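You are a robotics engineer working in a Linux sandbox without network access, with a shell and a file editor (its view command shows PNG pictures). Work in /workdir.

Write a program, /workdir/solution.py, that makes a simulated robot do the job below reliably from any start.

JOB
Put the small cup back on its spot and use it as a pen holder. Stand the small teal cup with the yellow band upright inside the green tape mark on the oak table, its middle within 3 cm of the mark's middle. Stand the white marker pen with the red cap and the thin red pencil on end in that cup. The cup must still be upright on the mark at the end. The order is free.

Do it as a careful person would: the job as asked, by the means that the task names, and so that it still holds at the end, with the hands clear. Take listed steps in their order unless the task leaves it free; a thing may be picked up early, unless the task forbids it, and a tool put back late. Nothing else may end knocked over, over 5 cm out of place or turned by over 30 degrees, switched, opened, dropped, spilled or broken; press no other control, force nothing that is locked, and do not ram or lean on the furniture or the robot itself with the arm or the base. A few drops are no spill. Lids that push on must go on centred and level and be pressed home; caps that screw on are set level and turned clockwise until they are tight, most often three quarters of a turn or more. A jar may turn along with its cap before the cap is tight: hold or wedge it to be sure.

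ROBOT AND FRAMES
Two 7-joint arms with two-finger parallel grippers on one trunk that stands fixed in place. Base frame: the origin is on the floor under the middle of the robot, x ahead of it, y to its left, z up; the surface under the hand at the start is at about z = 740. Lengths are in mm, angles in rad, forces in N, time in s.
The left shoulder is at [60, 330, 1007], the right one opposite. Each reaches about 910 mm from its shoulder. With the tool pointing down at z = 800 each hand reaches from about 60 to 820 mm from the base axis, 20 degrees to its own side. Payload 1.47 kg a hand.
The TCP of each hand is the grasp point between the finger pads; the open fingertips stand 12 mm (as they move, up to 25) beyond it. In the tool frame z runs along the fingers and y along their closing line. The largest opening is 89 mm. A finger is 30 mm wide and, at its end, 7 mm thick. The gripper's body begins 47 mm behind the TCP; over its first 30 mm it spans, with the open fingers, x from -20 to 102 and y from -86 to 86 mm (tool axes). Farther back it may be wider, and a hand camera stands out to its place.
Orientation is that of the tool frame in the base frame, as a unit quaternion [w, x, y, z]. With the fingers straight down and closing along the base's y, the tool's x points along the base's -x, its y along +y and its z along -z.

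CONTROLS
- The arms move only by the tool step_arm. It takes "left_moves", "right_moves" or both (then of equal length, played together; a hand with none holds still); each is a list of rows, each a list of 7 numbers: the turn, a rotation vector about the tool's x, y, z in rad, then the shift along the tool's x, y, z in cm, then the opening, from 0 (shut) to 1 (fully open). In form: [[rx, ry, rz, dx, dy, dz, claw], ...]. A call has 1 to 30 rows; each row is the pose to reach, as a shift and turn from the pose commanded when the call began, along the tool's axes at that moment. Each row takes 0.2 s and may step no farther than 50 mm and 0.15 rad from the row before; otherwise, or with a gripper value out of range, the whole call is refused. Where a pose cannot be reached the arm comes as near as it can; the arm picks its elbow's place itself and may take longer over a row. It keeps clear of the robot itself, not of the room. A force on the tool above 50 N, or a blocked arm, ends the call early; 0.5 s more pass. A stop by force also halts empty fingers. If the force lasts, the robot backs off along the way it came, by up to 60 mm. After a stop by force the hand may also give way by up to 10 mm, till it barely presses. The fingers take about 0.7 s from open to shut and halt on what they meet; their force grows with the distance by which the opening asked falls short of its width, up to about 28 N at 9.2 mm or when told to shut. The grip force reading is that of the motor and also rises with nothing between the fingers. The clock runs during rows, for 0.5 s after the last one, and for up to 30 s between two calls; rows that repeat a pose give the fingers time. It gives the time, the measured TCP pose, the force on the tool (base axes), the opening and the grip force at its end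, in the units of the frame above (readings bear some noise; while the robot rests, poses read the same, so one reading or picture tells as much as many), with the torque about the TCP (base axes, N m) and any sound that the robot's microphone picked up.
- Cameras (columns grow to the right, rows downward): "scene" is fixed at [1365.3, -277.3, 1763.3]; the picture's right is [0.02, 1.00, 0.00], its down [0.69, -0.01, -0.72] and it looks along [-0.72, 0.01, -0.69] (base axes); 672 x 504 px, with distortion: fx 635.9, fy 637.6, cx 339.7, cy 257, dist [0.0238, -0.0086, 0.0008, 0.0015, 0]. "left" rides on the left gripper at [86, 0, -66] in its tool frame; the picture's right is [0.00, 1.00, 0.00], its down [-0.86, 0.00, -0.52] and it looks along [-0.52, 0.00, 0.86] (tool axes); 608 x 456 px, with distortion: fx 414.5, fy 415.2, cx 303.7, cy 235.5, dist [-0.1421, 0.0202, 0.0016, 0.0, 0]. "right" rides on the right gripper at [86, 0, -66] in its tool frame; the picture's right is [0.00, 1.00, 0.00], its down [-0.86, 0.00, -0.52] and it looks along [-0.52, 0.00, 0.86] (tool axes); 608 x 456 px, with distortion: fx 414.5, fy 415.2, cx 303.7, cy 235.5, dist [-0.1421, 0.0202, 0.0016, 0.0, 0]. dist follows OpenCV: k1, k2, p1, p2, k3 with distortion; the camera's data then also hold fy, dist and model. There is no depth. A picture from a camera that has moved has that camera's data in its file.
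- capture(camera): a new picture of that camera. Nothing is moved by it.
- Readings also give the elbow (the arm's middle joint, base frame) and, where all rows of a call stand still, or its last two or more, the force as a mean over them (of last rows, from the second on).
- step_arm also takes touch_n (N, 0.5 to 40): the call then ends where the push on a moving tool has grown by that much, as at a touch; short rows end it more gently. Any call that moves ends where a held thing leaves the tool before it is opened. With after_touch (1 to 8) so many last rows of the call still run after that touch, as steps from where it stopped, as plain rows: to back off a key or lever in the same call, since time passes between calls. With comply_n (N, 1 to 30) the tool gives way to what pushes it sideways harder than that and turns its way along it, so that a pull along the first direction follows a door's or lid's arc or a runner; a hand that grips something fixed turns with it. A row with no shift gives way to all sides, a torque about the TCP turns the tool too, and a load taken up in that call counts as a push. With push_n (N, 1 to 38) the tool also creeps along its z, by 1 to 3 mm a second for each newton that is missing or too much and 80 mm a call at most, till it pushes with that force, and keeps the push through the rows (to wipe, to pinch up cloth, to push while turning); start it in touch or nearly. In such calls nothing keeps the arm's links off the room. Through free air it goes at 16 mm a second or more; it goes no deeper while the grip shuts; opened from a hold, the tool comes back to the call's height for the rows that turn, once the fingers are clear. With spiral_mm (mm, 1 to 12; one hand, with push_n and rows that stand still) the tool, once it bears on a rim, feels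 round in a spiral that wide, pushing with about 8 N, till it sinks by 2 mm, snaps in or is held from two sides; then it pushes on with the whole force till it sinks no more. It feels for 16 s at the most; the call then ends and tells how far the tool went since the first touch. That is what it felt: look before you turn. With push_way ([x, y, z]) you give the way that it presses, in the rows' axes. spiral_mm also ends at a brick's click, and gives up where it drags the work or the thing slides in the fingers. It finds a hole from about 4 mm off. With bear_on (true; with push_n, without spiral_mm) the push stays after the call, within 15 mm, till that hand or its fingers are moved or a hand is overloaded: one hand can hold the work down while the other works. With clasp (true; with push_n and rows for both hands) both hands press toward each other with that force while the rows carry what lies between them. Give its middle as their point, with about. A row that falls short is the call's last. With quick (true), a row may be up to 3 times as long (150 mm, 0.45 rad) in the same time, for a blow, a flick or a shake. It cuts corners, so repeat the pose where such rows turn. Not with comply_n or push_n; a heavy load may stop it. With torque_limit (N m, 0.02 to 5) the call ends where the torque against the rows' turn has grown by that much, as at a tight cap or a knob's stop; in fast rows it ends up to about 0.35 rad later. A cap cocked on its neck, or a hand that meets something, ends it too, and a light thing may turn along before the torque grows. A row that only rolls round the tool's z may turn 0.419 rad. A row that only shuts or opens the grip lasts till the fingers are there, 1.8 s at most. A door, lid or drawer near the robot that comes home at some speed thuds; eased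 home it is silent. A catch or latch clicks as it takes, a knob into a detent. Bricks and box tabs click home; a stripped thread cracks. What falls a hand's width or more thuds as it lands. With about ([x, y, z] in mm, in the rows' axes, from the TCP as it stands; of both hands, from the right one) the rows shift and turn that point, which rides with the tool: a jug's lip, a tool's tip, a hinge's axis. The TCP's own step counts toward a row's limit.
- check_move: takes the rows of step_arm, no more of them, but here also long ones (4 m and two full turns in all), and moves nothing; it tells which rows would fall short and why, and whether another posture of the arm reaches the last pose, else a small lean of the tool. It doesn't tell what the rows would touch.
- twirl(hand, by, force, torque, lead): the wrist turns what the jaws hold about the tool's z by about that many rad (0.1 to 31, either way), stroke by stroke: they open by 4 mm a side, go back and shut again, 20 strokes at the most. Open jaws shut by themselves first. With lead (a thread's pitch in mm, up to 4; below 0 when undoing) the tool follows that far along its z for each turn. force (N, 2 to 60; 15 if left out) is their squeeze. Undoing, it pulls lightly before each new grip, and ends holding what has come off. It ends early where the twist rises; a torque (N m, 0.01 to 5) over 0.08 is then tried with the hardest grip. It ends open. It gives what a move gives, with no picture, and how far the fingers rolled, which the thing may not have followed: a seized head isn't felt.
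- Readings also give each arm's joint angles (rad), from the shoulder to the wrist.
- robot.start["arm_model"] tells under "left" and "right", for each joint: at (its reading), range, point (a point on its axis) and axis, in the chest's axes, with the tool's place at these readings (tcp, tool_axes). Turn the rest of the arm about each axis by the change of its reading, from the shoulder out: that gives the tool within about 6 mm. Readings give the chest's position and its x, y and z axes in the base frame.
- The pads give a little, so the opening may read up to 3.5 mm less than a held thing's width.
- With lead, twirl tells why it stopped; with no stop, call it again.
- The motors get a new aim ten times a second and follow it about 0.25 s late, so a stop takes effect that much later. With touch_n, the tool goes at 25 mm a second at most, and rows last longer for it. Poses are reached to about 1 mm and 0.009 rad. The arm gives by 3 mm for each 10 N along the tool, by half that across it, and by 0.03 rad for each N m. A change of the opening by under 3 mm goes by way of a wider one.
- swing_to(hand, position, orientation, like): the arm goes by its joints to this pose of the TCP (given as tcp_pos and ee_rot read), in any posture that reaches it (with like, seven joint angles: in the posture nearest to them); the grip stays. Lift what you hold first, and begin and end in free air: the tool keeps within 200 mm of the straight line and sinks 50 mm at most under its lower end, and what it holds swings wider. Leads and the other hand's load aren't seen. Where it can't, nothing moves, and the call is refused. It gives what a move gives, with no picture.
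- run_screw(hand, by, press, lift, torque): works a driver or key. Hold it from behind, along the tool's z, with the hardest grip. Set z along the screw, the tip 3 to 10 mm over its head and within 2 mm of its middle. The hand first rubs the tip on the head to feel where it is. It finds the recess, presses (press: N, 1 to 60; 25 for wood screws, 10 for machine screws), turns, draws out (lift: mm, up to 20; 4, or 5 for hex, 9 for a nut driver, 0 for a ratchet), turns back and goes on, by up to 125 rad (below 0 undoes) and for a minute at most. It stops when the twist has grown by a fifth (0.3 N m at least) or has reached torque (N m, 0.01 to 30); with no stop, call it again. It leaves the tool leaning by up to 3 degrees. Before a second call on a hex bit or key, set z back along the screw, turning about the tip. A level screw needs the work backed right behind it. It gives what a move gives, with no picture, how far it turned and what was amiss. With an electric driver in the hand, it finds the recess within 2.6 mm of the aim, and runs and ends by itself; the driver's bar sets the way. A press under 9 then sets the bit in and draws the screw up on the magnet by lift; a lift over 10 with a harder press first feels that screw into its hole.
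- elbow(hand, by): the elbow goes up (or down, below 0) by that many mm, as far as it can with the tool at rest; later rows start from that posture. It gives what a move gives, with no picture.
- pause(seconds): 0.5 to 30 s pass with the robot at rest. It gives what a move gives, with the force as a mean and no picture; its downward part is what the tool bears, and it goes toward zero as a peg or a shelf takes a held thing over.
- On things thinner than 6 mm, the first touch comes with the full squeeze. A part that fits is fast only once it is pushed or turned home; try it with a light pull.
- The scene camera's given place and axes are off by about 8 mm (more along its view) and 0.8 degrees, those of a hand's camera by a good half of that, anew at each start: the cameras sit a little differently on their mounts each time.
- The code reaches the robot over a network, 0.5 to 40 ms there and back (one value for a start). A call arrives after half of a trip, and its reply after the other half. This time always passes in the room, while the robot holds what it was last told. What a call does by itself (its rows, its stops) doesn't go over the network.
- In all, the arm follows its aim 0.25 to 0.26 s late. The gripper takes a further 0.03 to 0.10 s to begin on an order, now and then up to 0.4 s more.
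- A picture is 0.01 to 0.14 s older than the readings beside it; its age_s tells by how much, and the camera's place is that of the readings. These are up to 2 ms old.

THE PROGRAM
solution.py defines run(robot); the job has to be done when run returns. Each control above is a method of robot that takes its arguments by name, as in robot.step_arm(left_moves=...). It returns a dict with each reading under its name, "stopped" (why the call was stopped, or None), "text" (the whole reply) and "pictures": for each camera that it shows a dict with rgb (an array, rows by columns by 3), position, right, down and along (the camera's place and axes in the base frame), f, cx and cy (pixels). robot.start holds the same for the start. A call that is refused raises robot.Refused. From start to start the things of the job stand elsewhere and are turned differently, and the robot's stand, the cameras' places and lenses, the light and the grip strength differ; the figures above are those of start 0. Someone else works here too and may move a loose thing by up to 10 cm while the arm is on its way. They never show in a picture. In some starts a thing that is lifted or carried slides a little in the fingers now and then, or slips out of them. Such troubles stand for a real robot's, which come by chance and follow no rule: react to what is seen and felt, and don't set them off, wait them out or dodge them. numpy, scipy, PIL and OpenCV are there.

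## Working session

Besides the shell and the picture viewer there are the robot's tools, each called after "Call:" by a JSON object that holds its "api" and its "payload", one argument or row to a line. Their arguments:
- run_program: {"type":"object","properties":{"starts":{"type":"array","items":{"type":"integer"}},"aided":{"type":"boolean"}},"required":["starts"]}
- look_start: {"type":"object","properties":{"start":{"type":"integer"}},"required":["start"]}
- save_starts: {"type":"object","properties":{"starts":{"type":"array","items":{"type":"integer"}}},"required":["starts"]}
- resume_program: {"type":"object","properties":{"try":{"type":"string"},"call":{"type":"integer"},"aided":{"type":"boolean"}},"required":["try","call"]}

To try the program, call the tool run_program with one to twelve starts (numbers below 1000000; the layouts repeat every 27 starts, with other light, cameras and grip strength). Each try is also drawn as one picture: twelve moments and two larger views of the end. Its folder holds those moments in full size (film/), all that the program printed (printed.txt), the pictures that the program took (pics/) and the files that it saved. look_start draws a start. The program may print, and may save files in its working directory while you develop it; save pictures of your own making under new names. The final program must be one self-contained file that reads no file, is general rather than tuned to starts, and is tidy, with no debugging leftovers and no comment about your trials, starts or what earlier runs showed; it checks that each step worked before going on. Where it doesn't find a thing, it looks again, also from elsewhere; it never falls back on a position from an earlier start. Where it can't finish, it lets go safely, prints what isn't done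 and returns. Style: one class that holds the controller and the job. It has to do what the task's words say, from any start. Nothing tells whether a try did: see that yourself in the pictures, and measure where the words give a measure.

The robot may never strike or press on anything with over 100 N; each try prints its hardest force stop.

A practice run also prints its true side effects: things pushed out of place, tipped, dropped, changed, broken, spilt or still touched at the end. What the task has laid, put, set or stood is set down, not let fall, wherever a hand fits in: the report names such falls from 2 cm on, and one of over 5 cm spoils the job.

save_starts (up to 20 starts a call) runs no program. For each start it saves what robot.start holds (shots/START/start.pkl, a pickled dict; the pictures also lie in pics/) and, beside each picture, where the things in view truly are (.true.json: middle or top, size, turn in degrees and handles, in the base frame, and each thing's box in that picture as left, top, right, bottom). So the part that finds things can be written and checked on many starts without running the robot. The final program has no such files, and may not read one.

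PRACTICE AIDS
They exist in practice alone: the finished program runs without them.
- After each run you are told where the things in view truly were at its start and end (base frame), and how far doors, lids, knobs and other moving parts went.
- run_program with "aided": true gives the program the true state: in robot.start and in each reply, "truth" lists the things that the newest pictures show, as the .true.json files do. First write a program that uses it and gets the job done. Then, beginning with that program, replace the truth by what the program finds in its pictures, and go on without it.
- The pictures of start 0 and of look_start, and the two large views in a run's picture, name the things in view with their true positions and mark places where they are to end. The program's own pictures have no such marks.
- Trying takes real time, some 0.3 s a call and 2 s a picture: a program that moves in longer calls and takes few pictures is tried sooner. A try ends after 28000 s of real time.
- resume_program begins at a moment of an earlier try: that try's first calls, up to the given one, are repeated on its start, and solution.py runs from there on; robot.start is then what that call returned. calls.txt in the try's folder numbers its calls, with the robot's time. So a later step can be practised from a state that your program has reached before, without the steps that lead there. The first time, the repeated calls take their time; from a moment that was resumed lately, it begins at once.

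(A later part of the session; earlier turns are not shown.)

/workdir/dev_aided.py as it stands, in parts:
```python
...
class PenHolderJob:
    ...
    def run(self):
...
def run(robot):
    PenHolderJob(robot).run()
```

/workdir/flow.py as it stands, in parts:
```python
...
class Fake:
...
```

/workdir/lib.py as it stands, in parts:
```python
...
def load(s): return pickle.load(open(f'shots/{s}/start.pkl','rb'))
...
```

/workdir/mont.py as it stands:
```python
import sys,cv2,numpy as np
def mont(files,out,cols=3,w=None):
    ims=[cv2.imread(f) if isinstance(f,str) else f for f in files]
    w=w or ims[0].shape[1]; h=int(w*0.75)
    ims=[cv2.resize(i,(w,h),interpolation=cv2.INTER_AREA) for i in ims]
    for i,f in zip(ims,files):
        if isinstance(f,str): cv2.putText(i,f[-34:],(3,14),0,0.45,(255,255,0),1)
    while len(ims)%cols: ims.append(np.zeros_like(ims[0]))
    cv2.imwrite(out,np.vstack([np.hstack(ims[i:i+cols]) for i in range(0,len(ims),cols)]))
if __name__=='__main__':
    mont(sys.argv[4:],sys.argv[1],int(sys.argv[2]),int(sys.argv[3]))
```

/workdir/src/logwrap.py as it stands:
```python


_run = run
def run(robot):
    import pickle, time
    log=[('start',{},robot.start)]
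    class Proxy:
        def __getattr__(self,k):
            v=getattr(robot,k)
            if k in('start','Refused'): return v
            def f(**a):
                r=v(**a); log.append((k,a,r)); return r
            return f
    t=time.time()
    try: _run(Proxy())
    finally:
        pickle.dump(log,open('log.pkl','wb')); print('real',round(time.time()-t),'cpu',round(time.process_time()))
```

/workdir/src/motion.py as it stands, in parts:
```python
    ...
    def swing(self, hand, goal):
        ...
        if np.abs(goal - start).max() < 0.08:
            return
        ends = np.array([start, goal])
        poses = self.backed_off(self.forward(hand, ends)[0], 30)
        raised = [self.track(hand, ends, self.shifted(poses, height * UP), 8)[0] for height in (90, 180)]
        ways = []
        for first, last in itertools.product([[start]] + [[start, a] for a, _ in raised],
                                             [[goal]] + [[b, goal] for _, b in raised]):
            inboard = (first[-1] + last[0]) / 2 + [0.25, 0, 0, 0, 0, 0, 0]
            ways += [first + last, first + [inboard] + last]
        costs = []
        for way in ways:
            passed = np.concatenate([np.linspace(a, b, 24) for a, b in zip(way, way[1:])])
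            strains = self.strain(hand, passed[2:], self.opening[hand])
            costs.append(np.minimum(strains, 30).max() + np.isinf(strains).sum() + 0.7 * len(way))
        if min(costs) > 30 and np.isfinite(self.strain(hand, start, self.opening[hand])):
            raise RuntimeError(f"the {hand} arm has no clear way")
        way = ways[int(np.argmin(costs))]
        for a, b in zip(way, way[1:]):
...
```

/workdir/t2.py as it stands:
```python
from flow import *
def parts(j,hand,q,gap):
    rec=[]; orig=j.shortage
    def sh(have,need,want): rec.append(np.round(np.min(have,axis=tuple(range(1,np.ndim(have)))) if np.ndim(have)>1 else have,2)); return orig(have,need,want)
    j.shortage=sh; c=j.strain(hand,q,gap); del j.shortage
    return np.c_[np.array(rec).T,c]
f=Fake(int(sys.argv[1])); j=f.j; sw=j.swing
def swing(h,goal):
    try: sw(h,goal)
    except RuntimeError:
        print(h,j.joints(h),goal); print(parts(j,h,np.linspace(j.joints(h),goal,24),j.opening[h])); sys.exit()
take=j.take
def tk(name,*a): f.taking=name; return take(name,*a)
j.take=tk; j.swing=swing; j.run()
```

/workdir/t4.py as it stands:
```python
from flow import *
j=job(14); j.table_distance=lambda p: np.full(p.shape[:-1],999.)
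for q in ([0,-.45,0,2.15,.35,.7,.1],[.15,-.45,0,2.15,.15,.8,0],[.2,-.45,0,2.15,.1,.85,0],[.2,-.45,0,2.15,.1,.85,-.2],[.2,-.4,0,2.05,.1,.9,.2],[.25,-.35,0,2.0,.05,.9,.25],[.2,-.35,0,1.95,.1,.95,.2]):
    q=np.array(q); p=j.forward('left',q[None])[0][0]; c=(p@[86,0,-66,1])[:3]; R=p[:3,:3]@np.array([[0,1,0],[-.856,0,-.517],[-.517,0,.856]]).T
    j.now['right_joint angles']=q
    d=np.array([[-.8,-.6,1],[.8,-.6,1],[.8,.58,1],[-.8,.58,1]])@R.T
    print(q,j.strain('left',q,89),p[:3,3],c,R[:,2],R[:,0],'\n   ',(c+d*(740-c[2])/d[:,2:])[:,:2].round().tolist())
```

```bash
cd /workdir && export OMP_NUM_THREADS=1 && python t2.py 6; cat > t5.py <<'E'
from flow import *
f=Fake(3); j=f.j; w=f.watch
def watch(h,qs):
    p=f.pole; r=w(h,qs)
    if f.pole<p: print(round(f.t),h,f.pole,qs[0],qs[-1])
    return r
f.watch=watch
take=j.take
def tk(name,*a): f.taking=name; return take(name,*a)
j.take=tk; j.run()
E
python t5.py
```

```text
lowered cup -14.0
lowered marker -14.0
lowered marker -14.0
right [ 0.2  -0.35  0.    1.95  0.1   0.95  0.15] [ 1.01  0.73 -0.    1.3  -0.    1.11 -0.14]
[[  1.21 380.71 459.34 334.28 538.24 173.21 469.78 371.15 270.75 -40.06 106.57   0.25]
 [  1.24 368.93 450.86 335.12 537.08 175.29 468.48 358.18 251.06 -31.41 120.12   0.05]
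 [  1.27 357.19 441.79 335.69 535.05 176.71 466.49 344.65 230.99 -24.73 132.88   0.  ]
 [  1.29 345.56 432.11 335.99 532.16 177.48 463.8  330.6  210.64 -20.78 144.76   0.  ]
 [  1.32 334.15 421.85 334.61 528.42 177.59 460.42 316.07 190.15 -20.19 155.68   0.  ]
 [  1.35 323.04 410.99 332.34 523.82 177.04 456.36 301.11 169.72 -23.07 165.57   0.  ]
 [  1.33 312.37 399.55 330.14 514.77 175.84 451.63 285.79 149.78 -28.93 174.35   0.02]
 [  1.3  299.46 387.53 328.02 499.38 173.98 443.48 270.18 130.75 -37.   181.95   0.16]
 [  1.27 286.83 374.95 325.98 482.79 171.56 431.66 254.36 113.15 -46.57 188.31   0.52]
 [  1.24 274.68 361.8  324.05 465.76 168.98 419.07 238.45  97.66 -57.11 194.67   1.15]
 [  1.22 263.18 348.11 322.22 448.35 166.37 405.71 222.56  85.12 -51.1  217.45   0.76]
 [  1.19 252.51 333.88 320.51 430.63 163.81 391.58 206.84  76.39 -40.13 240.58   0.25]
 [  1.16 242.89 319.13 318.92 412.7  161.37 376.7  191.48  65.22 -28.52 237.     0.01]
 [  1.13 234.55 303.87 317.46 394.65 159.1  361.09 176.68  57.55 -16.34 216.61   0.  ]
 [  1.1  225.61 288.12 316.14 376.6  157.03 344.75 162.72  42.76 -14.53 191.44   0.03]
 [  1.07 210.03 271.9  314.95 358.66 155.19 327.7  149.92  29.4   -9.8  166.78   0.27]
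 [  1.05 191.63 255.22 313.91 340.39 153.61 309.97 138.7   14.36  -4.95 142.74   0.79]
 [  1.02 167.44 238.11 303.14 321.64 152.3  291.58 129.53   3.09  -0.02 119.41    inf]
 [  0.99 143.29 220.58 281.59 300.84 151.28 272.54 122.94  -8.71   4.95  96.91    inf]
 [  0.96 119.46 202.67 259.89 278.95 150.57 252.88 119.49 -15.08   9.95  75.34    inf]
 [  0.93  96.43 184.39 238.18 256.75 150.17 232.64 117.51 -13.1   14.93  54.81    inf]
 [  0.9   75.2  165.76 216.62 234.38 150.08 211.84 115.41  -2.87  19.86  35.41    inf]
 [  0.88  52.7  146.82 195.43 211.99 150.32 190.51 118.07  14.17  24.71  17.23   0.8 ]
 [  0.85  31.6  127.59 174.88 189.82 150.89 168.7  125.68  36.17  29.45   0.37   0.12]]
0 left 400.72610803475305 [ 0.68  0.03  0.13  1.51 -0.    1.6  -2.34] [ 0.2  -0.35  0.    1.95  0.1   0.95  0.15]
4 right 6.4671466510034 [-1.1  -0.58  0.47  1.99  0.25  1.68  2.46] [-0.45 -0.47  0.23  1.97  0.18  1.31  1.31]
lowered cup -14.0
lowered marker -14.0
lowered pencil -14.0
done
```

```bash
cd /workdir && export OMP_NUM_THREADS=1 && python - <<'E'
s=open('src/motion.py').read()
s=s.replace('''            inboard = (first[-1] + last[0]) / 2 + [0.25, 0, 0, 0, 0, 0, 0]
            ways += [first + last, first + [inboard] + last]
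''','''            middle = (first[-1] + last[0]) / 2
            ways += [first + last] + [first + [middle + turn * np.eye(7)[0]] + last for turn in (0.25, -0.25, -0.45)]
''')
open('src/motion.py','w').write(s)
E
cat src/head.py src/motion.py src/aided.py > dev_aided.py; (python flow.py 6 27 28 > f1.txt &  python flow.py 30 34 > f2.txt; wait); cat f1.txt f2.txt | grep -v '^ *\['; cat dev_aided.py src/logwrap.py > solution.py
```

```text
6 cL mR mL pR pR pR pR pR t 96 pole 300 lim 0.73 dev 81 sink 16 cpu 10 ['TROUBLE 95.8 the right arm has no clear way', 'TROUBLE 95.8 the right arm has no clear way']
27 cR mR pR t 102 pole 69 lim 0.41 dev 78 sink 29 cpu 5 ['done']
28 cR mR pR t 102 pole 43 lim 0.59 dev 82 sink 70 cpu 5 ['done']
30 cR mR pR t 103 pole 57 lim 0.59 dev 82 sink 46 cpu 4 ['done']
34 cR mR pR t 103 pole 61 lim 0.31 dev 86 sink 10 cpu 4 ['done']
```

Call:
{"api": "run_program", "payload": {
  "starts": [0,8,11],
  "aided": true
}}

```text
start 0: the program ran to its end; ended at 216 s after 158 calls; force stops 0; side effects: none; picture: runs/006_start0/film.png
truly, at the start (base frame, mm): small cup middle [259.0, -185.0, 780.0], turned -165.0 degrees; green tape mark top [533.0, -445.0, 740.0], turned -90.0 degrees; marker pen middle [488.0, -162.0, 749.0], turned 168.0 degrees; pencil middle [719.0, -267.0, 744.0], turned 12.0 degrees; foam windscreen middle [720.0, -117.0, 777.0], turned -26.0 degrees
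truly, at the end (base frame, mm): small cup middle [533.0, -446.0, 780.0], turned -145.0 degrees; green tape mark top [533.0, -445.0, 740.0], turned -90.0 degrees; marker pen middle [533.0, -462.0, 811.0], turned 88.0 degrees; pencil middle [499.0, -1.0, 744.0], turned -135.0 degrees; foam windscreen middle [720.0, -117.0, 777.0], turned -26.0 degrees; microphone middle [774.0, -145.0, 768.0], turned -26.0 degrees; microphone mute button middle [806.0, -160.0, 783.0], slid to -0.0 (shut 0.0, open 2.0); red wooden block middle [530.0, 320.0, 760.0], turned -110.0 degrees; yellow wooden block middle [630.0, 290.0, 760.0], turned -76.0 degrees
truly, parts that move: microphone mute button slides from 0 (shut) to 2 (open) mm: -0 at the start, -0 to -0 on the way, -0 at the end; yellow pole clamp slides from -547 (shut) to 514 (open) mm: -0 at the start, -0 to -0 on the way, -0 at the end; speaker volume up button slides from 0 (shut) to 2 (open) mm: -0 at the start, -0 to -0 on the way, -0 at the end; speaker play button slides from 0 (shut) to 2 (open) mm: -0 at the start, -0 to -0 on the way, -0 at the end; speaker volume down button slides from 0 (shut) to 2 (open) mm: -0 at the start, -0 to -0 on the way, -0 at the end; speaker power button slides from 0 (shut) to 2 (open) mm: -0 at the start, -0 to -0 on the way, -0 at the end
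TROUBLE 12.8 the cup is no longer where it was
lowered cup -0.4213203435597279
lowered marker 2.1975548091700148
lowered pencil -0.12399999999990996
lowered pencil -0.2239999999999327
lowered pencil 0.17600000000004457
lowered pencil 0.07600000000002183
lowered pencil 0.4759999999999991
real 446 cpu 21

start 8: the program ran to its end; ended at 110 s after 73 calls; force stops 0; side effects: none; picture: runs/006_start8/film.png
truly, at the start (base frame, mm): small cup middle [883.0, -70.0, 780.0], turned -77.0 degrees; green tape mark top [617.0, 195.0, 740.0], turned 90.0 degrees; marker pen middle [637.0, -79.0, 749.0], turned -113.0 degrees; pencil middle [474.0, 148.0, 744.0], turned 82.0 degrees; foam windscreen middle [430.0, -133.0, 777.0], turned 154.0 degrees; microphone middle [376.0, -105.0, 768.0], turned 154.0 degrees; microphone mute button middle [344.0, -90.0, 783.0], slid to -0.0 (shut 0.0, open 2.0); black speaker middle [264.0, 169.0, 802.0], turned -38.0 degrees; red tomato tub middle [310.0, -530.0, 780.0], turned 120.0 degrees
truly, at the end (base frame, mm): small cup middle [617.0, 195.0, 780.0], turned -77.0 degrees; green tape mark top [617.0, 195.0, 740.0], turned 90.0 degrees; marker pen middle [630.0, 206.0, 811.0], turned -150.0 degrees; pencil middle [615.0, 217.0, 817.0], turned -105.0 degrees; foam windscreen middle [430.0, -133.0, 777.0], turned 154.0 degrees
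truly, parts that move: microphone mute button slides from 0 (shut) to 2 (open) mm: -0 at the start, -0 to -0 on the way, -0 at the end; yellow pole clamp slides from -547 (shut) to 514 (open) mm: -0 at the start, -0 to -0 on the way, -0 at the end
lowered cup 0.20000000000004547
lowered marker 1.579662046863291
lowered pencil 2.0488142036010686
done
real 239 cpu 5

start 11: the program ran to its end; ended at 241 s after 170 calls; force stops 0; side effects: none; picture: runs/006_start11/film.png
truly, at the start (base frame, mm): small cup middle [625.0, 82.0, 780.0], turned -32.0 degrees; green tape mark top [617.0, 244.0, 740.0], turned 90.0 degrees; marker pen middle [711.0, -251.0, 749.0], turned 6.0 degrees; pencil middle [669.0, -67.0, 744.0], turned -77.0 degrees; black speaker middle [264.0, 219.0, 802.0], turned -38.0 degrees; microphone mute button middle [344.0, -40.0, 783.0], slid to -0.0 (shut 0.0, open 2.0); foam windscreen middle [430.0, -83.0, 777.0], turned 154.0 degrees; microphone middle [375.0, -56.0, 768.0], turned 154.0 degrees
truly, at the end (base frame, mm): small cup middle [617.0, 245.0, 780.0], turned -12.0 degrees; green tape mark top [617.0, 244.0, 740.0], turned 90.0 degrees; marker pen middle [621.0, 261.0, 811.0], turned -105.0 degrees; pencil middle [560.0, 2.0, 744.0], turned -45.0 degrees; foam windscreen middle [430.0, -83.0, 777.0], turned 154.0 degrees; microphone middle [375.0, -56.0, 768.0], turned 154.0 degrees; microphone mute button middle [344.0, -40.0, 783.0], slid to -0.0 (shut 0.0, open 2.0); black speaker middle [264.0, 219.0, 802.0], turned -38.0 degrees
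truly, parts that move: microphone mute button slides from 0 (shut) to 2 (open) mm: -0 at the start, -0 to -0 on the way, -0 at the end
lowered cup 0.481076638889931
lowered marker 2.0958689729828848
lowered pencil -0.2239999999999327
lowered pencil -0.4239999999998645
lowered pencil -0.62399999999991
lowered pencil -0.42399999999997817
lowered pencil -0.22400000000004638
lowered pencil -0.2239999999999327
real 445 cpu 22
```

View /workdir/runs/006_start8/film.png

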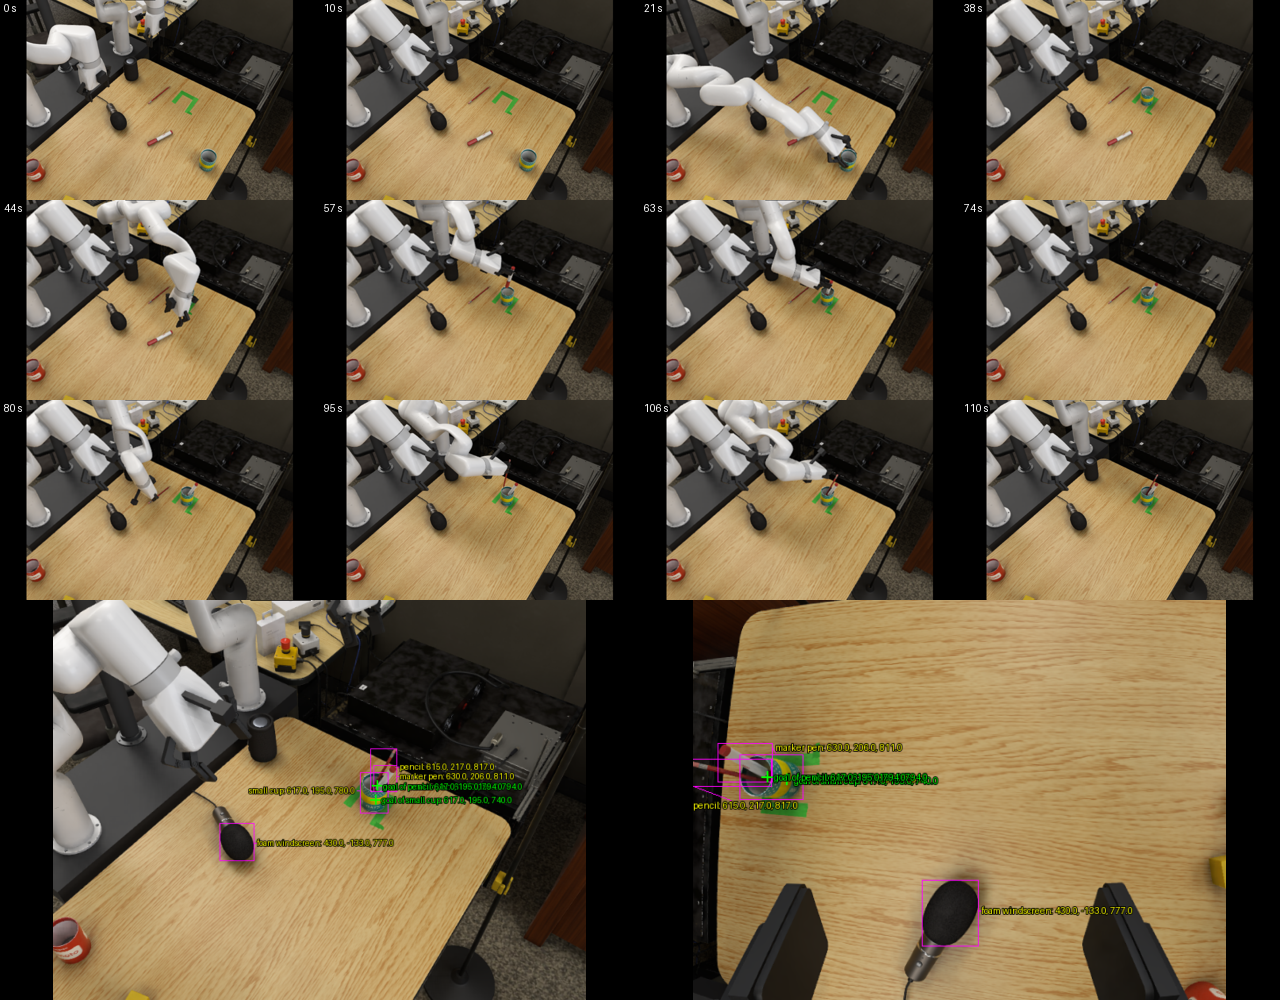

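```bash
cd /workdir && ls runs/006_start8/pics | grep png | tr '\n' ' '; python - <<'E'
import pickle,numpy as np
for s in (8,11,0):
    L=pickle.load(open(f'runs/006_start{s}/log.pkl','rb')); last={}
    print('start',s)
    for i,(k,a,r) in enumerate(L[:75]):
        for x in r.get('truth',[]):
            if x['name'] in('small cup','marker pen','pencil'):
                v=(x['centre'],x['yaw'],x.get('tilt'))
                if last.get(x['name'])!=v: print(i,k,a.get('camera'),x['name'],v,{k:v for k,v in x.items() if k not in('name','centre','yaw','tilt','box')}); last[x['name']]=v
E
```

```text
000_left.png 000_right.png 000_scene.png 005_left.png 006_right.png 007_scene.png 010_right.png 013_right.png 028_left.png 029_right.png 030_scene.png 034_left.png 036_left.png 045_left.png 046_right.png 047_scene.png 059_left.png 060_right.png 061_scene.png 063_left.png 065_left.png 076_left.png 077_right.png 078_scene.png 088_left.png 089_right.png 090_scene.png start 8
0 start None small cup ([883.0, -70.0, 780.0], -77.0, 0) {'size': [66.0, 66.0, 81.0], 'foot_top_z': [740.0, 821.0]}
0 start None marker pen ([637.0, -79.0, 749.0], -113.0, 0) {'size': [135.0, 20.0, 18.0], 'foot_top_z': [740.0, 758.0]}
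0 start None pencil ([474.0, 148.0, 744.0], 82.0, 0) {'size': [172.0, 8.0, 8.0], 'foot_top_z': [740.0, 748.0]}
15 step_arm None small cup ([617.0, 194.0, 849.0], -77.0, 0) {'size': [66.0, 66.0, 81.0], 'foot_top_z': [808.0, 890.0]}
17 step_arm None small cup ([618.0, 194.0, 793.0], -77.0, 0) {'size': [66.0, 66.0, 81.0], 'foot_top_z': [752.0, 833.0]}
18 step_arm None small cup ([617.0, 195.0, 781.0], -77.0, 0) {'size': [66.0, 66.0, 81.0], 'foot_top_z': [740.0, 821.0]}
19 step_arm None small cup ([617.0, 195.0, 780.0], -77.0, 0) {'size': [66.0, 66.0, 81.0], 'foot_top_z': [740.0, 821.0]}
34 step_arm None marker pen ([636.0, -78.0, 749.0], -113.0, 0) {'size': [135.0, 20.0, 18.0], 'foot_top_z': [740.0, 758.0]}
35 step_arm None marker pen ([618.0, 198.0, 916.0], -152.0, 82) {'size': [135.0, 20.0, 18.0], 'foot_top_z': [847.0, 984.0]}
39 step_arm None marker pen ([618.0, 197.0, 916.0], -152.0, 82) {'size': [135.0, 20.0, 18.0], 'foot_top_z': [848.0, 984.0]}
40 step_arm None marker pen ([619.0, 198.0, 824.0], -152.0, 82) {'size': [135.0, 20.0, 18.0], 'foot_top_z': [756.0, 892.0]}
41 step_arm None marker pen ([618.0, 199.0, 813.0], -152.0, 82) {'size': [135.0, 20.0, 18.0], 'foot_top_z': [745.0, 881.0]}
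42 step_arm None marker pen ([630.0, 206.0, 811.0], -149.0, 70) {'size': [135.0, 20.0, 18.0], 'foot_top_z': [744.0, 877.0]}
58 step_arm None pencil ([473.0, 148.0, 744.0], 82.0, 0) {'size': [172.0, 8.0, 8.0], 'foot_top_z': [740.0, 748.0]}
59 step_arm None pencil ([472.0, 134.0, 803.0], -174.0, 9) {'size': [172.0, 8.0, 8.0], 'foot_top_z': [786.0, 819.0]}
60 step_arm None pencil ([602.0, 192.0, 932.0], -107.0, 82) {'size': [172.0, 8.0, 8.0], 'foot_top_z': [846.0, 1017.0]}
61 capture left pencil ([602.0, 191.0, 932.0], -107.0, 82) {'size': [172.0, 8.0, 8.0], 'foot_top_z': [846.0, 1017.0]}
62 capture right pencil ([602.0, 191.0, 931.0], -107.0, 82) {'size': [172.0, 8.0, 8.0], 'foot_top_z': [846.0, 1017.0]}
65 step_arm None pencil ([602.0, 192.0, 840.0], -107.0, 82) {'size': [172.0, 8.0, 8.0], 'foot_top_z': [754.0, 926.0]}
66 step_arm None pencil ([601.0, 192.0, 830.0], -107.0, 82) {'size': [172.0, 8.0, 8.0], 'foot_top_z': [745.0, 916.0]}
67 step_arm None marker pen ([630.0, 206.0, 811.0], -150.0, 70) {'size': [135.0, 20.0, 18.0], 'foot_top_z': [744.0, 877.0]}
67 step_arm None pencil ([615.0, 217.0, 817.0], -105.0, 58) {'size': [172.0, 8.0, 8.0], 'foot_top_z': [743.0, 890.0]}
start 11
0 start None small cup ([625.0, 82.0, 780.0], -32.0, 0) {'size': [66.0, 66.0, 81.0], 'foot_top_z': [740.0, 821.0]}
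0 start None marker pen ([711.0, -251.0, 749.0], 6.0, 0) {'size': [135.0, 20.0, 18.0], 'foot_top_z': [740.0, 758.0]}
0 start None pencil ([669.0, -67.0, 744.0], -77.0, 0) {'size': [172.0, 8.0, 8.0], 'foot_top_z': [740.0, 748.0]}
14 step_arm None small cup ([625.0, 82.0, 781.0], -32.0, 0) {'size': [66.0, 66.0, 81.0], 'foot_top_z': [740.0, 821.0]}
15 step_arm None small cup ([617.0, 244.0, 816.0], -12.0, 0) {'size': [66.0, 66.0, 81.0], 'foot_top_z': [776.0, 857.0]}
16 step_arm None small cup ([617.0, 244.0, 817.0], -12.0, 0) {'size': [66.0, 66.0, 81.0], 'foot_top_z': [776.0, 857.0]}
17 step_arm None small cup ([617.0, 244.0, 793.0], -12.0, 0) {'size': [66.0, 66.0, 81.0], 'foot_top_z': [752.0, 833.0]}
18 step_arm None small cup ([617.0, 244.0, 781.0], -12.0, 0) {'size': [66.0, 66.0, 81.0], 'foot_top_z': [740.0, 821.0]}
19 step_arm None small cup ([617.0, 244.0, 780.0], -12.0, 0) {'size': [66.0, 66.0, 81.0], 'foot_top_z': [740.0, 821.0]}
35 step_arm None marker pen ([711.0, -252.0, 749.0], 6.0, 0) {'size': [135.0, 20.0, 18.0], 'foot_top_z': [740.0, 758.0]}
36 step_arm None marker pen ([658.0, -49.0, 818.0], -70.0, 16) {'size': [135.0, 20.0, 18.0], 'foot_top_z': [790.0, 845.0]}
37 step_arm None marker pen ([618.0, 246.0, 911.0], -104.0, 82) {'size': [135.0, 20.0, 18.0], 'foot_top_z': [843.0, 979.0]}
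39 capture right marker pen ([618.0, 246.0, 912.0], -104.0, 82) {'size': [135.0, 20.0, 18.0], 'foot_top_z': [844.0, 980.0]}
42 step_arm None marker pen ([617.0, 247.0, 821.0], -104.0, 82) {'size': [135.0, 20.0, 18.0], 'foot_top_z': [753.0, 889.0]}
43 step_arm None small cup ([617.0, 245.0, 780.0], -12.0, 0) {'size': [66.0, 66.0, 81.0], 'foot_top_z': [740.0, 821.0]}
43 step_arm None marker pen ([617.0, 247.0, 813.0], -103.0, 82) {'size': [135.0, 20.0, 18.0], 'foot_top_z': [745.0, 881.0]}
44 step_arm None marker pen ([621.0, 261.0, 811.0], -105.0, 70) {'size': [135.0, 20.0, 18.0], 'foot_top_z': [744.0, 877.0]}
61 step_arm None pencil ([558.0, 61.0, 776.0], -45.0, 0) {'size': [172.0, 8.0, 8.0], 'foot_top_z': [772.0, 780.0]}
63 step_arm None pencil ([559.0, 61.0, 756.0], -45.0, 0) {'size': [172.0, 8.0, 8.0], 'foot_top_z': [752.0, 760.0]}
64 step_arm None pencil ([559.0, 61.0, 744.0], -45.0, 0) {'size': [172.0, 8.0, 8.0], 'foot_top_z': [740.0, 748.0]}
65 step_arm None pencil ([560.0, 61.0, 744.0], -45.0, 0) {'size': [172.0, 8.0, 8.0], 'foot_top_z': [740.0, 748.0]}
start 0
0 start None small cup ([259.0, -185.0, 780.0], -165.0, 0) {'size': [66.0, 66.0, 81.0], 'foot_top_z': [740.0, 821.0]}
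0 start None marker pen ([488.0, -162.0, 749.0], 168.0, 0) {'size': [135.0, 20.0, 18.0], 'foot_top_z': [740.0, 758.0]}
0 start None pencil ([719.0, -267.0, 744.0], 12.0, 0) {'size': [172.0, 8.0, 8.0], 'foot_top_z': [740.0, 748.0]}
8 swing_to None small cup ([247.0, -128.0, 780.0], -164.0, 0) {'size': [66.0, 66.0, 81.0], 'foot_top_z': [740.0, 821.0]}
26 step_arm None small cup ([531.0, -446.0, 819.0], -145.0, 0) {'size': [66.0, 66.0, 81.0], 'foot_top_z': [778.0, 859.0]}
27 step_arm None small cup ([531.0, -446.0, 818.0], -145.0, 0) {'size': [66.0, 66.0, 81.0], 'foot_top_z': [778.0, 859.0]}
28 step_arm None small cup ([534.0, -446.0, 793.0], -145.0, 0) {'size': [66.0, 66.0, 81.0], 'foot_top_z': [752.0, 834.0]}
29 step_arm None small cup ([533.0, -446.0, 781.0], -145.0, 0) {'size': [66.0, 66.0, 81.0], 'foot_top_z': [740.0, 822.0]}
30 step_arm None small cup ([533.0, -446.0, 780.0], -145.0, 0) {'size': [66.0, 66.0, 81.0], 'foot_top_z': [740.0, 821.0]}
45 step_arm None marker pen ([488.0, -160.0, 749.0], 168.0, 1) {'size': [135.0, 20.0, 18.0], 'foot_top_z': [740.0, 758.0]}
46 step_arm None marker pen ([534.0, -450.0, 916.0], 91.0, 82) {'size': [135.0, 20.0, 18.0], 'foot_top_z': [848.0, 984.0]}
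50 step_arm None marker pen ([534.0, -449.0, 916.0], 91.0, 82) {'size': [135.0, 20.0, 18.0], 'foot_top_z': [847.0, 984.0]}
51 step_arm None marker pen ([534.0, -449.0, 823.0], 91.0, 82) {'size': [135.0, 20.0, 18.0], 'foot_top_z': [755.0, 892.0]}
52 step_arm None marker pen ([534.0, -450.0, 813.0], 91.0, 82) {'size': [135.0, 20.0, 18.0], 'foot_top_z': [745.0, 881.0]}
53 step_arm None marker pen ([533.0, -462.0, 811.0], 88.0, 71) {'size': [135.0, 20.0, 18.0], 'foot_top_z': [744.0, 878.0]}
70 step_arm None pencil ([719.0, -268.0, 744.0], 12.0, 0) {'size': [172.0, 8.0, 8.0], 'foot_top_z': [740.0, 748.0]}
71 step_arm None pencil ([500.0, -33.0, 775.0], -90.0, 1) {'size': [172.0, 8.0, 8.0], 'foot_top_z': [771.0, 779.0]}
72 step_arm None pencil ([500.0, -34.0, 775.0], -90.0, 1) {'size': [172.0, 8.0, 8.0], 'foot_top_z': [771.0, 779.0]}
73 step_arm None pencil ([501.0, -36.0, 756.0], -90.0, 1) {'size': [172.0, 8.0, 8.0], 'foot_top_z': [752.0, 760.0]}
74 step_arm None pencil ([501.0, -34.0, 744.0], -90.0, 1) {'size': [172.0, 8.0, 8.0], 'foot_top_z': [740.0, 748.0]}
```

```bash
cd /workdir && P=runs/006_start8/pics; python mont.py v/a.png 3 608 $P/005_left.png $P/006_right.png $P/010_right.png $P/013_right.png $P/034_left.png $P/036_left.png $P/045_left.png $P/046_right.png $P/059_left.png; python mont.py v/b.png 3 608 $P/063_left.png $P/065_left.png $P/076_left.png $P/077_right.png $P/088_left.png $P/090_scene.png
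```

```text
(no output)
```

View /workdir/v/a.png

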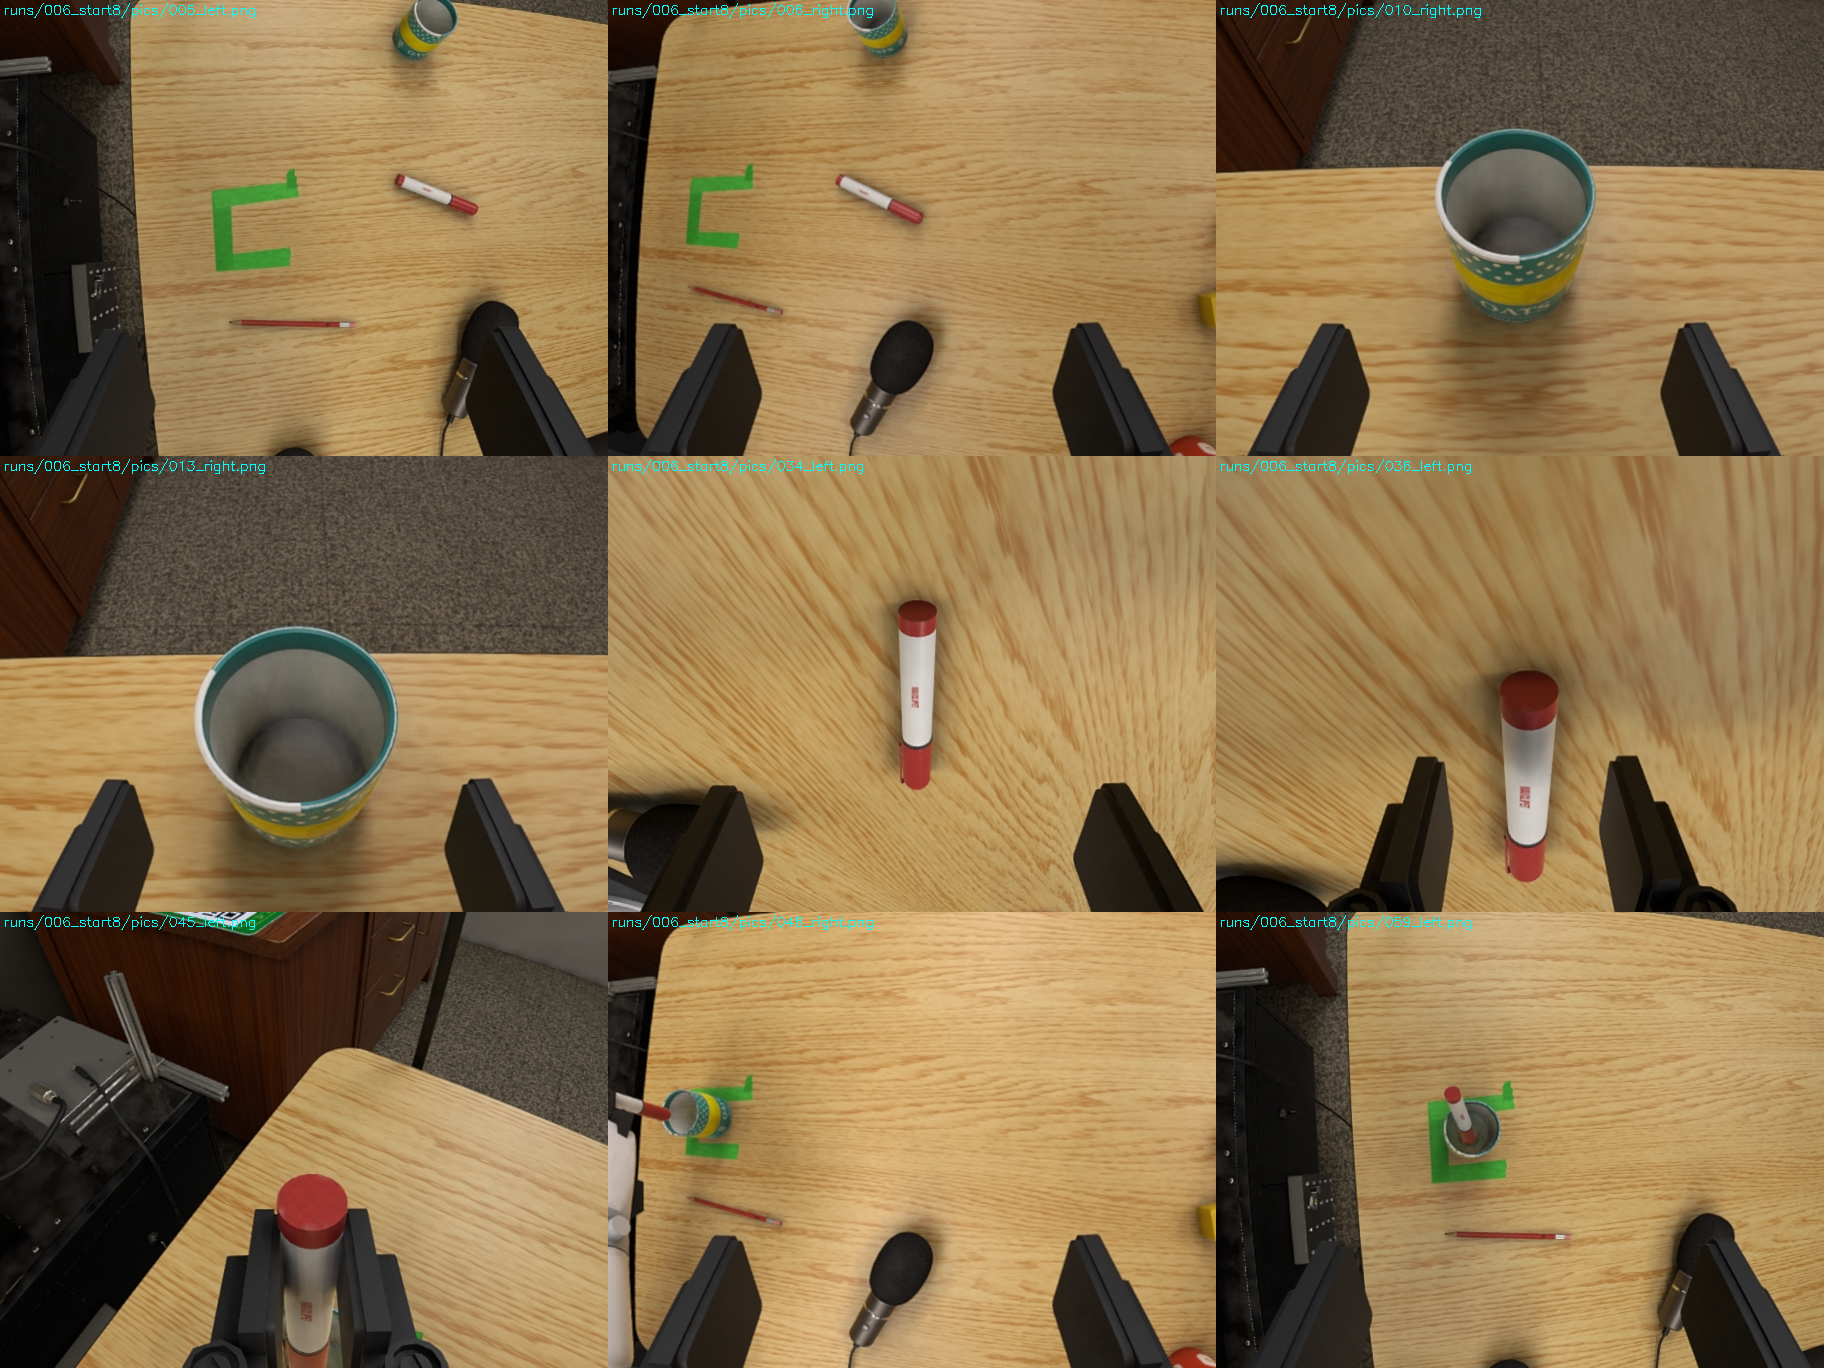

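View /workdir/v/b.png

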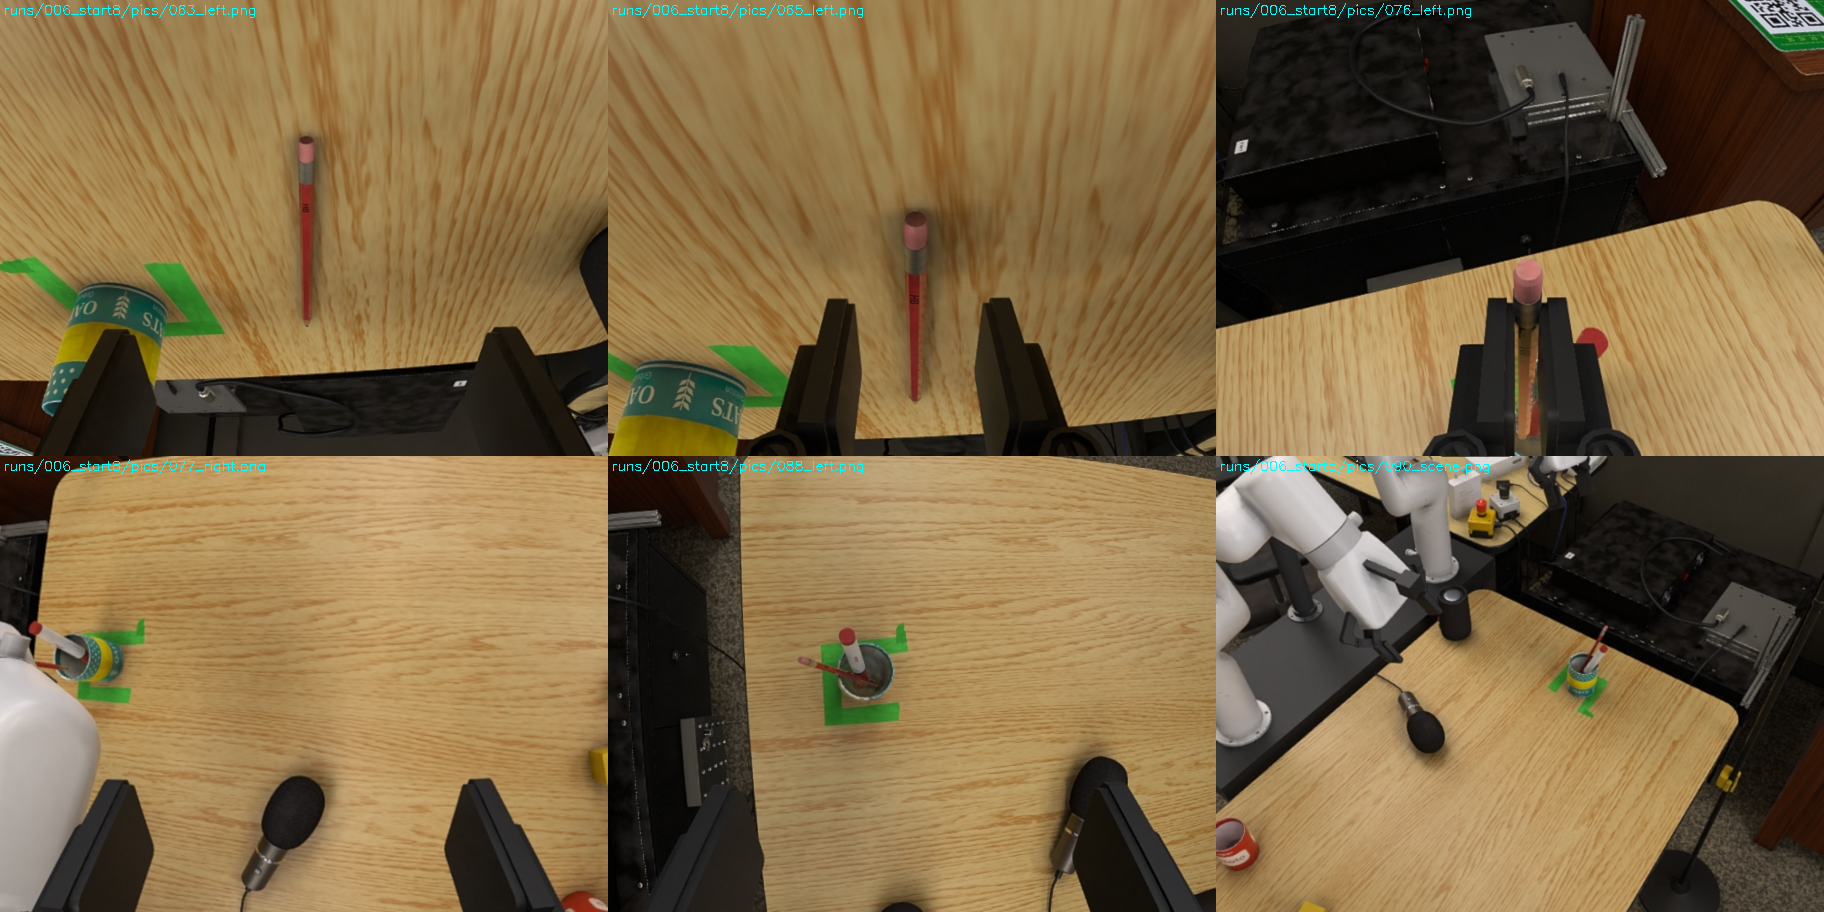

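```bash
cd /workdir && export OMP_NUM_THREADS=1 && python - <<'E'
s=open('t4.py').read()
import re
s=re.sub(r"for q in \(.*\):","for q in ([.2,-.35,0,1.95,.1,.95,.15],[.2,-.35,0,1.95,.1,1.4,.15],[.2,-.35,0,1.7,.1,1.15,.15],[.2,-.35,0,1.7,.1,1.65,.15],[.2,-.45,0,1.75,.1,1.15,.15],[.2,-.45,0,1.75,.1,1.65,.15],[.2,-.45,0,1.65,.1,1.25,.15],[.2,-.45,0,1.65,.1,1.75,.15],[.2,-.45,0,1.9,.1,1.45,.3]):",s)
open('t4.py','w').write(s)
E
python t4.py
```

```text
[ 0.2  -0.35  0.    1.95  0.1   0.95  0.15] 0.2553198943685798 [ 541.2   216.64 1206.01] [ 578.83  232.59 1306.42] [ 0.02 -0.18 -0.98] [-0.07 -0.98  0.18] 
    [[921.0, 519.0], [966.0, -463.0], [170.0, -384.0], [329.0, 549.0]]
[ 0.2  -0.35  0.    1.95  0.1   1.4   0.15] 0.2553198943685798 [ 450.9   227.42 1135.27] [ 528.34  232.89 1210.93] [-0.41 -0.09 -0.91] [-0.05 -0.99  0.12] 
    [[594.0, 478.0], [572.0, -187.0], [-268.0, -444.0], [-24.0, 696.0]]
[ 0.2  -0.35  0.    1.7   0.1   1.15  0.15] 0.2553198943685798 [ 521.09  216.88 1299.59] [ 553.94  232.96 1401.63] [ 0.06 -0.19 -0.98] [-0.1  -0.98  0.19] 
    [[1006.0, 564.0], [1045.0, -634.0], [108.0, -465.0], [309.0, 593.0]]
[ 0.2  -0.35  0.    1.7   0.1   1.65  0.15] 0.2553198943685798 [ 423.31  230.8  1218.52] [ 500.74  234.19 1294.33] [-0.41 -0.08 -0.91] [-0.07 -0.99  0.12] 
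    [[586.0, 522.0], [541.0, -259.0], [-450.0, -534.0], [-134.0, 797.0]]
[ 0.2  -0.45  0.    1.75  0.1   1.15  0.15] 1.5443266581190467 [ 492.03  222.77 1319.28] [ 519.85  239.87 1422.65] [ 0.11 -0.2  -0.97] [-0.11 -0.98  0.19] 
    [[1034.0, 585.0], [1088.0, -709.0], [103.0, -472.0], [306.0, 596.0]]
[ 0.2  -0.45  0.    1.75  0.1   1.65  0.15] 1.5443266581190467 [ 398.35  235.86 1233.39] [ 471.97  240.02 1312.86] [-0.37 -0.09 -0.93] [-0.08 -0.99  0.12] 
    [[588.0, 533.0], [542.0, -282.0], [-420.0, -508.0], [-117.0, 780.0]]
[ 0.2  -0.45  0.    1.65  0.1   1.25  0.15] 1.5443266581190467 [ 473.81  224.83 1349.38] [ 501.67  241.36 1452.83] [ 0.11 -0.2  -0.97] [-0.12 -0.98  0.19] 
    [[1044.0, 599.0], [1084.0, -750.0], [61.0, -493.0], [282.0, 618.0]]
[ 0.2  -0.45  0.    1.65  0.1   1.75  0.15] 1.5443266581190467 [ 380.36  239.06 1263.42] [ 453.92  242.29 1342.98] [-0.37 -0.08 -0.93] [-0.09 -0.99  0.12] 
    [[580.0, 552.0], [523.0, -305.0], [-486.0, -530.0], [-161.0, 820.0]]
[ 0.2  -0.45  0.    1.9   0.1   1.45  0.3 ] 1.5443266581190467 [ 430.82  230.92 1191.61] [ 500.38  250.33 1272.46] [-0.32 -0.18 -0.93] [ 0.08 -0.98  0.17] 
    [[577.0, 511.0], [667.0, -261.0], [-204.0, -613.0], [-70.0, 611.0]]
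```

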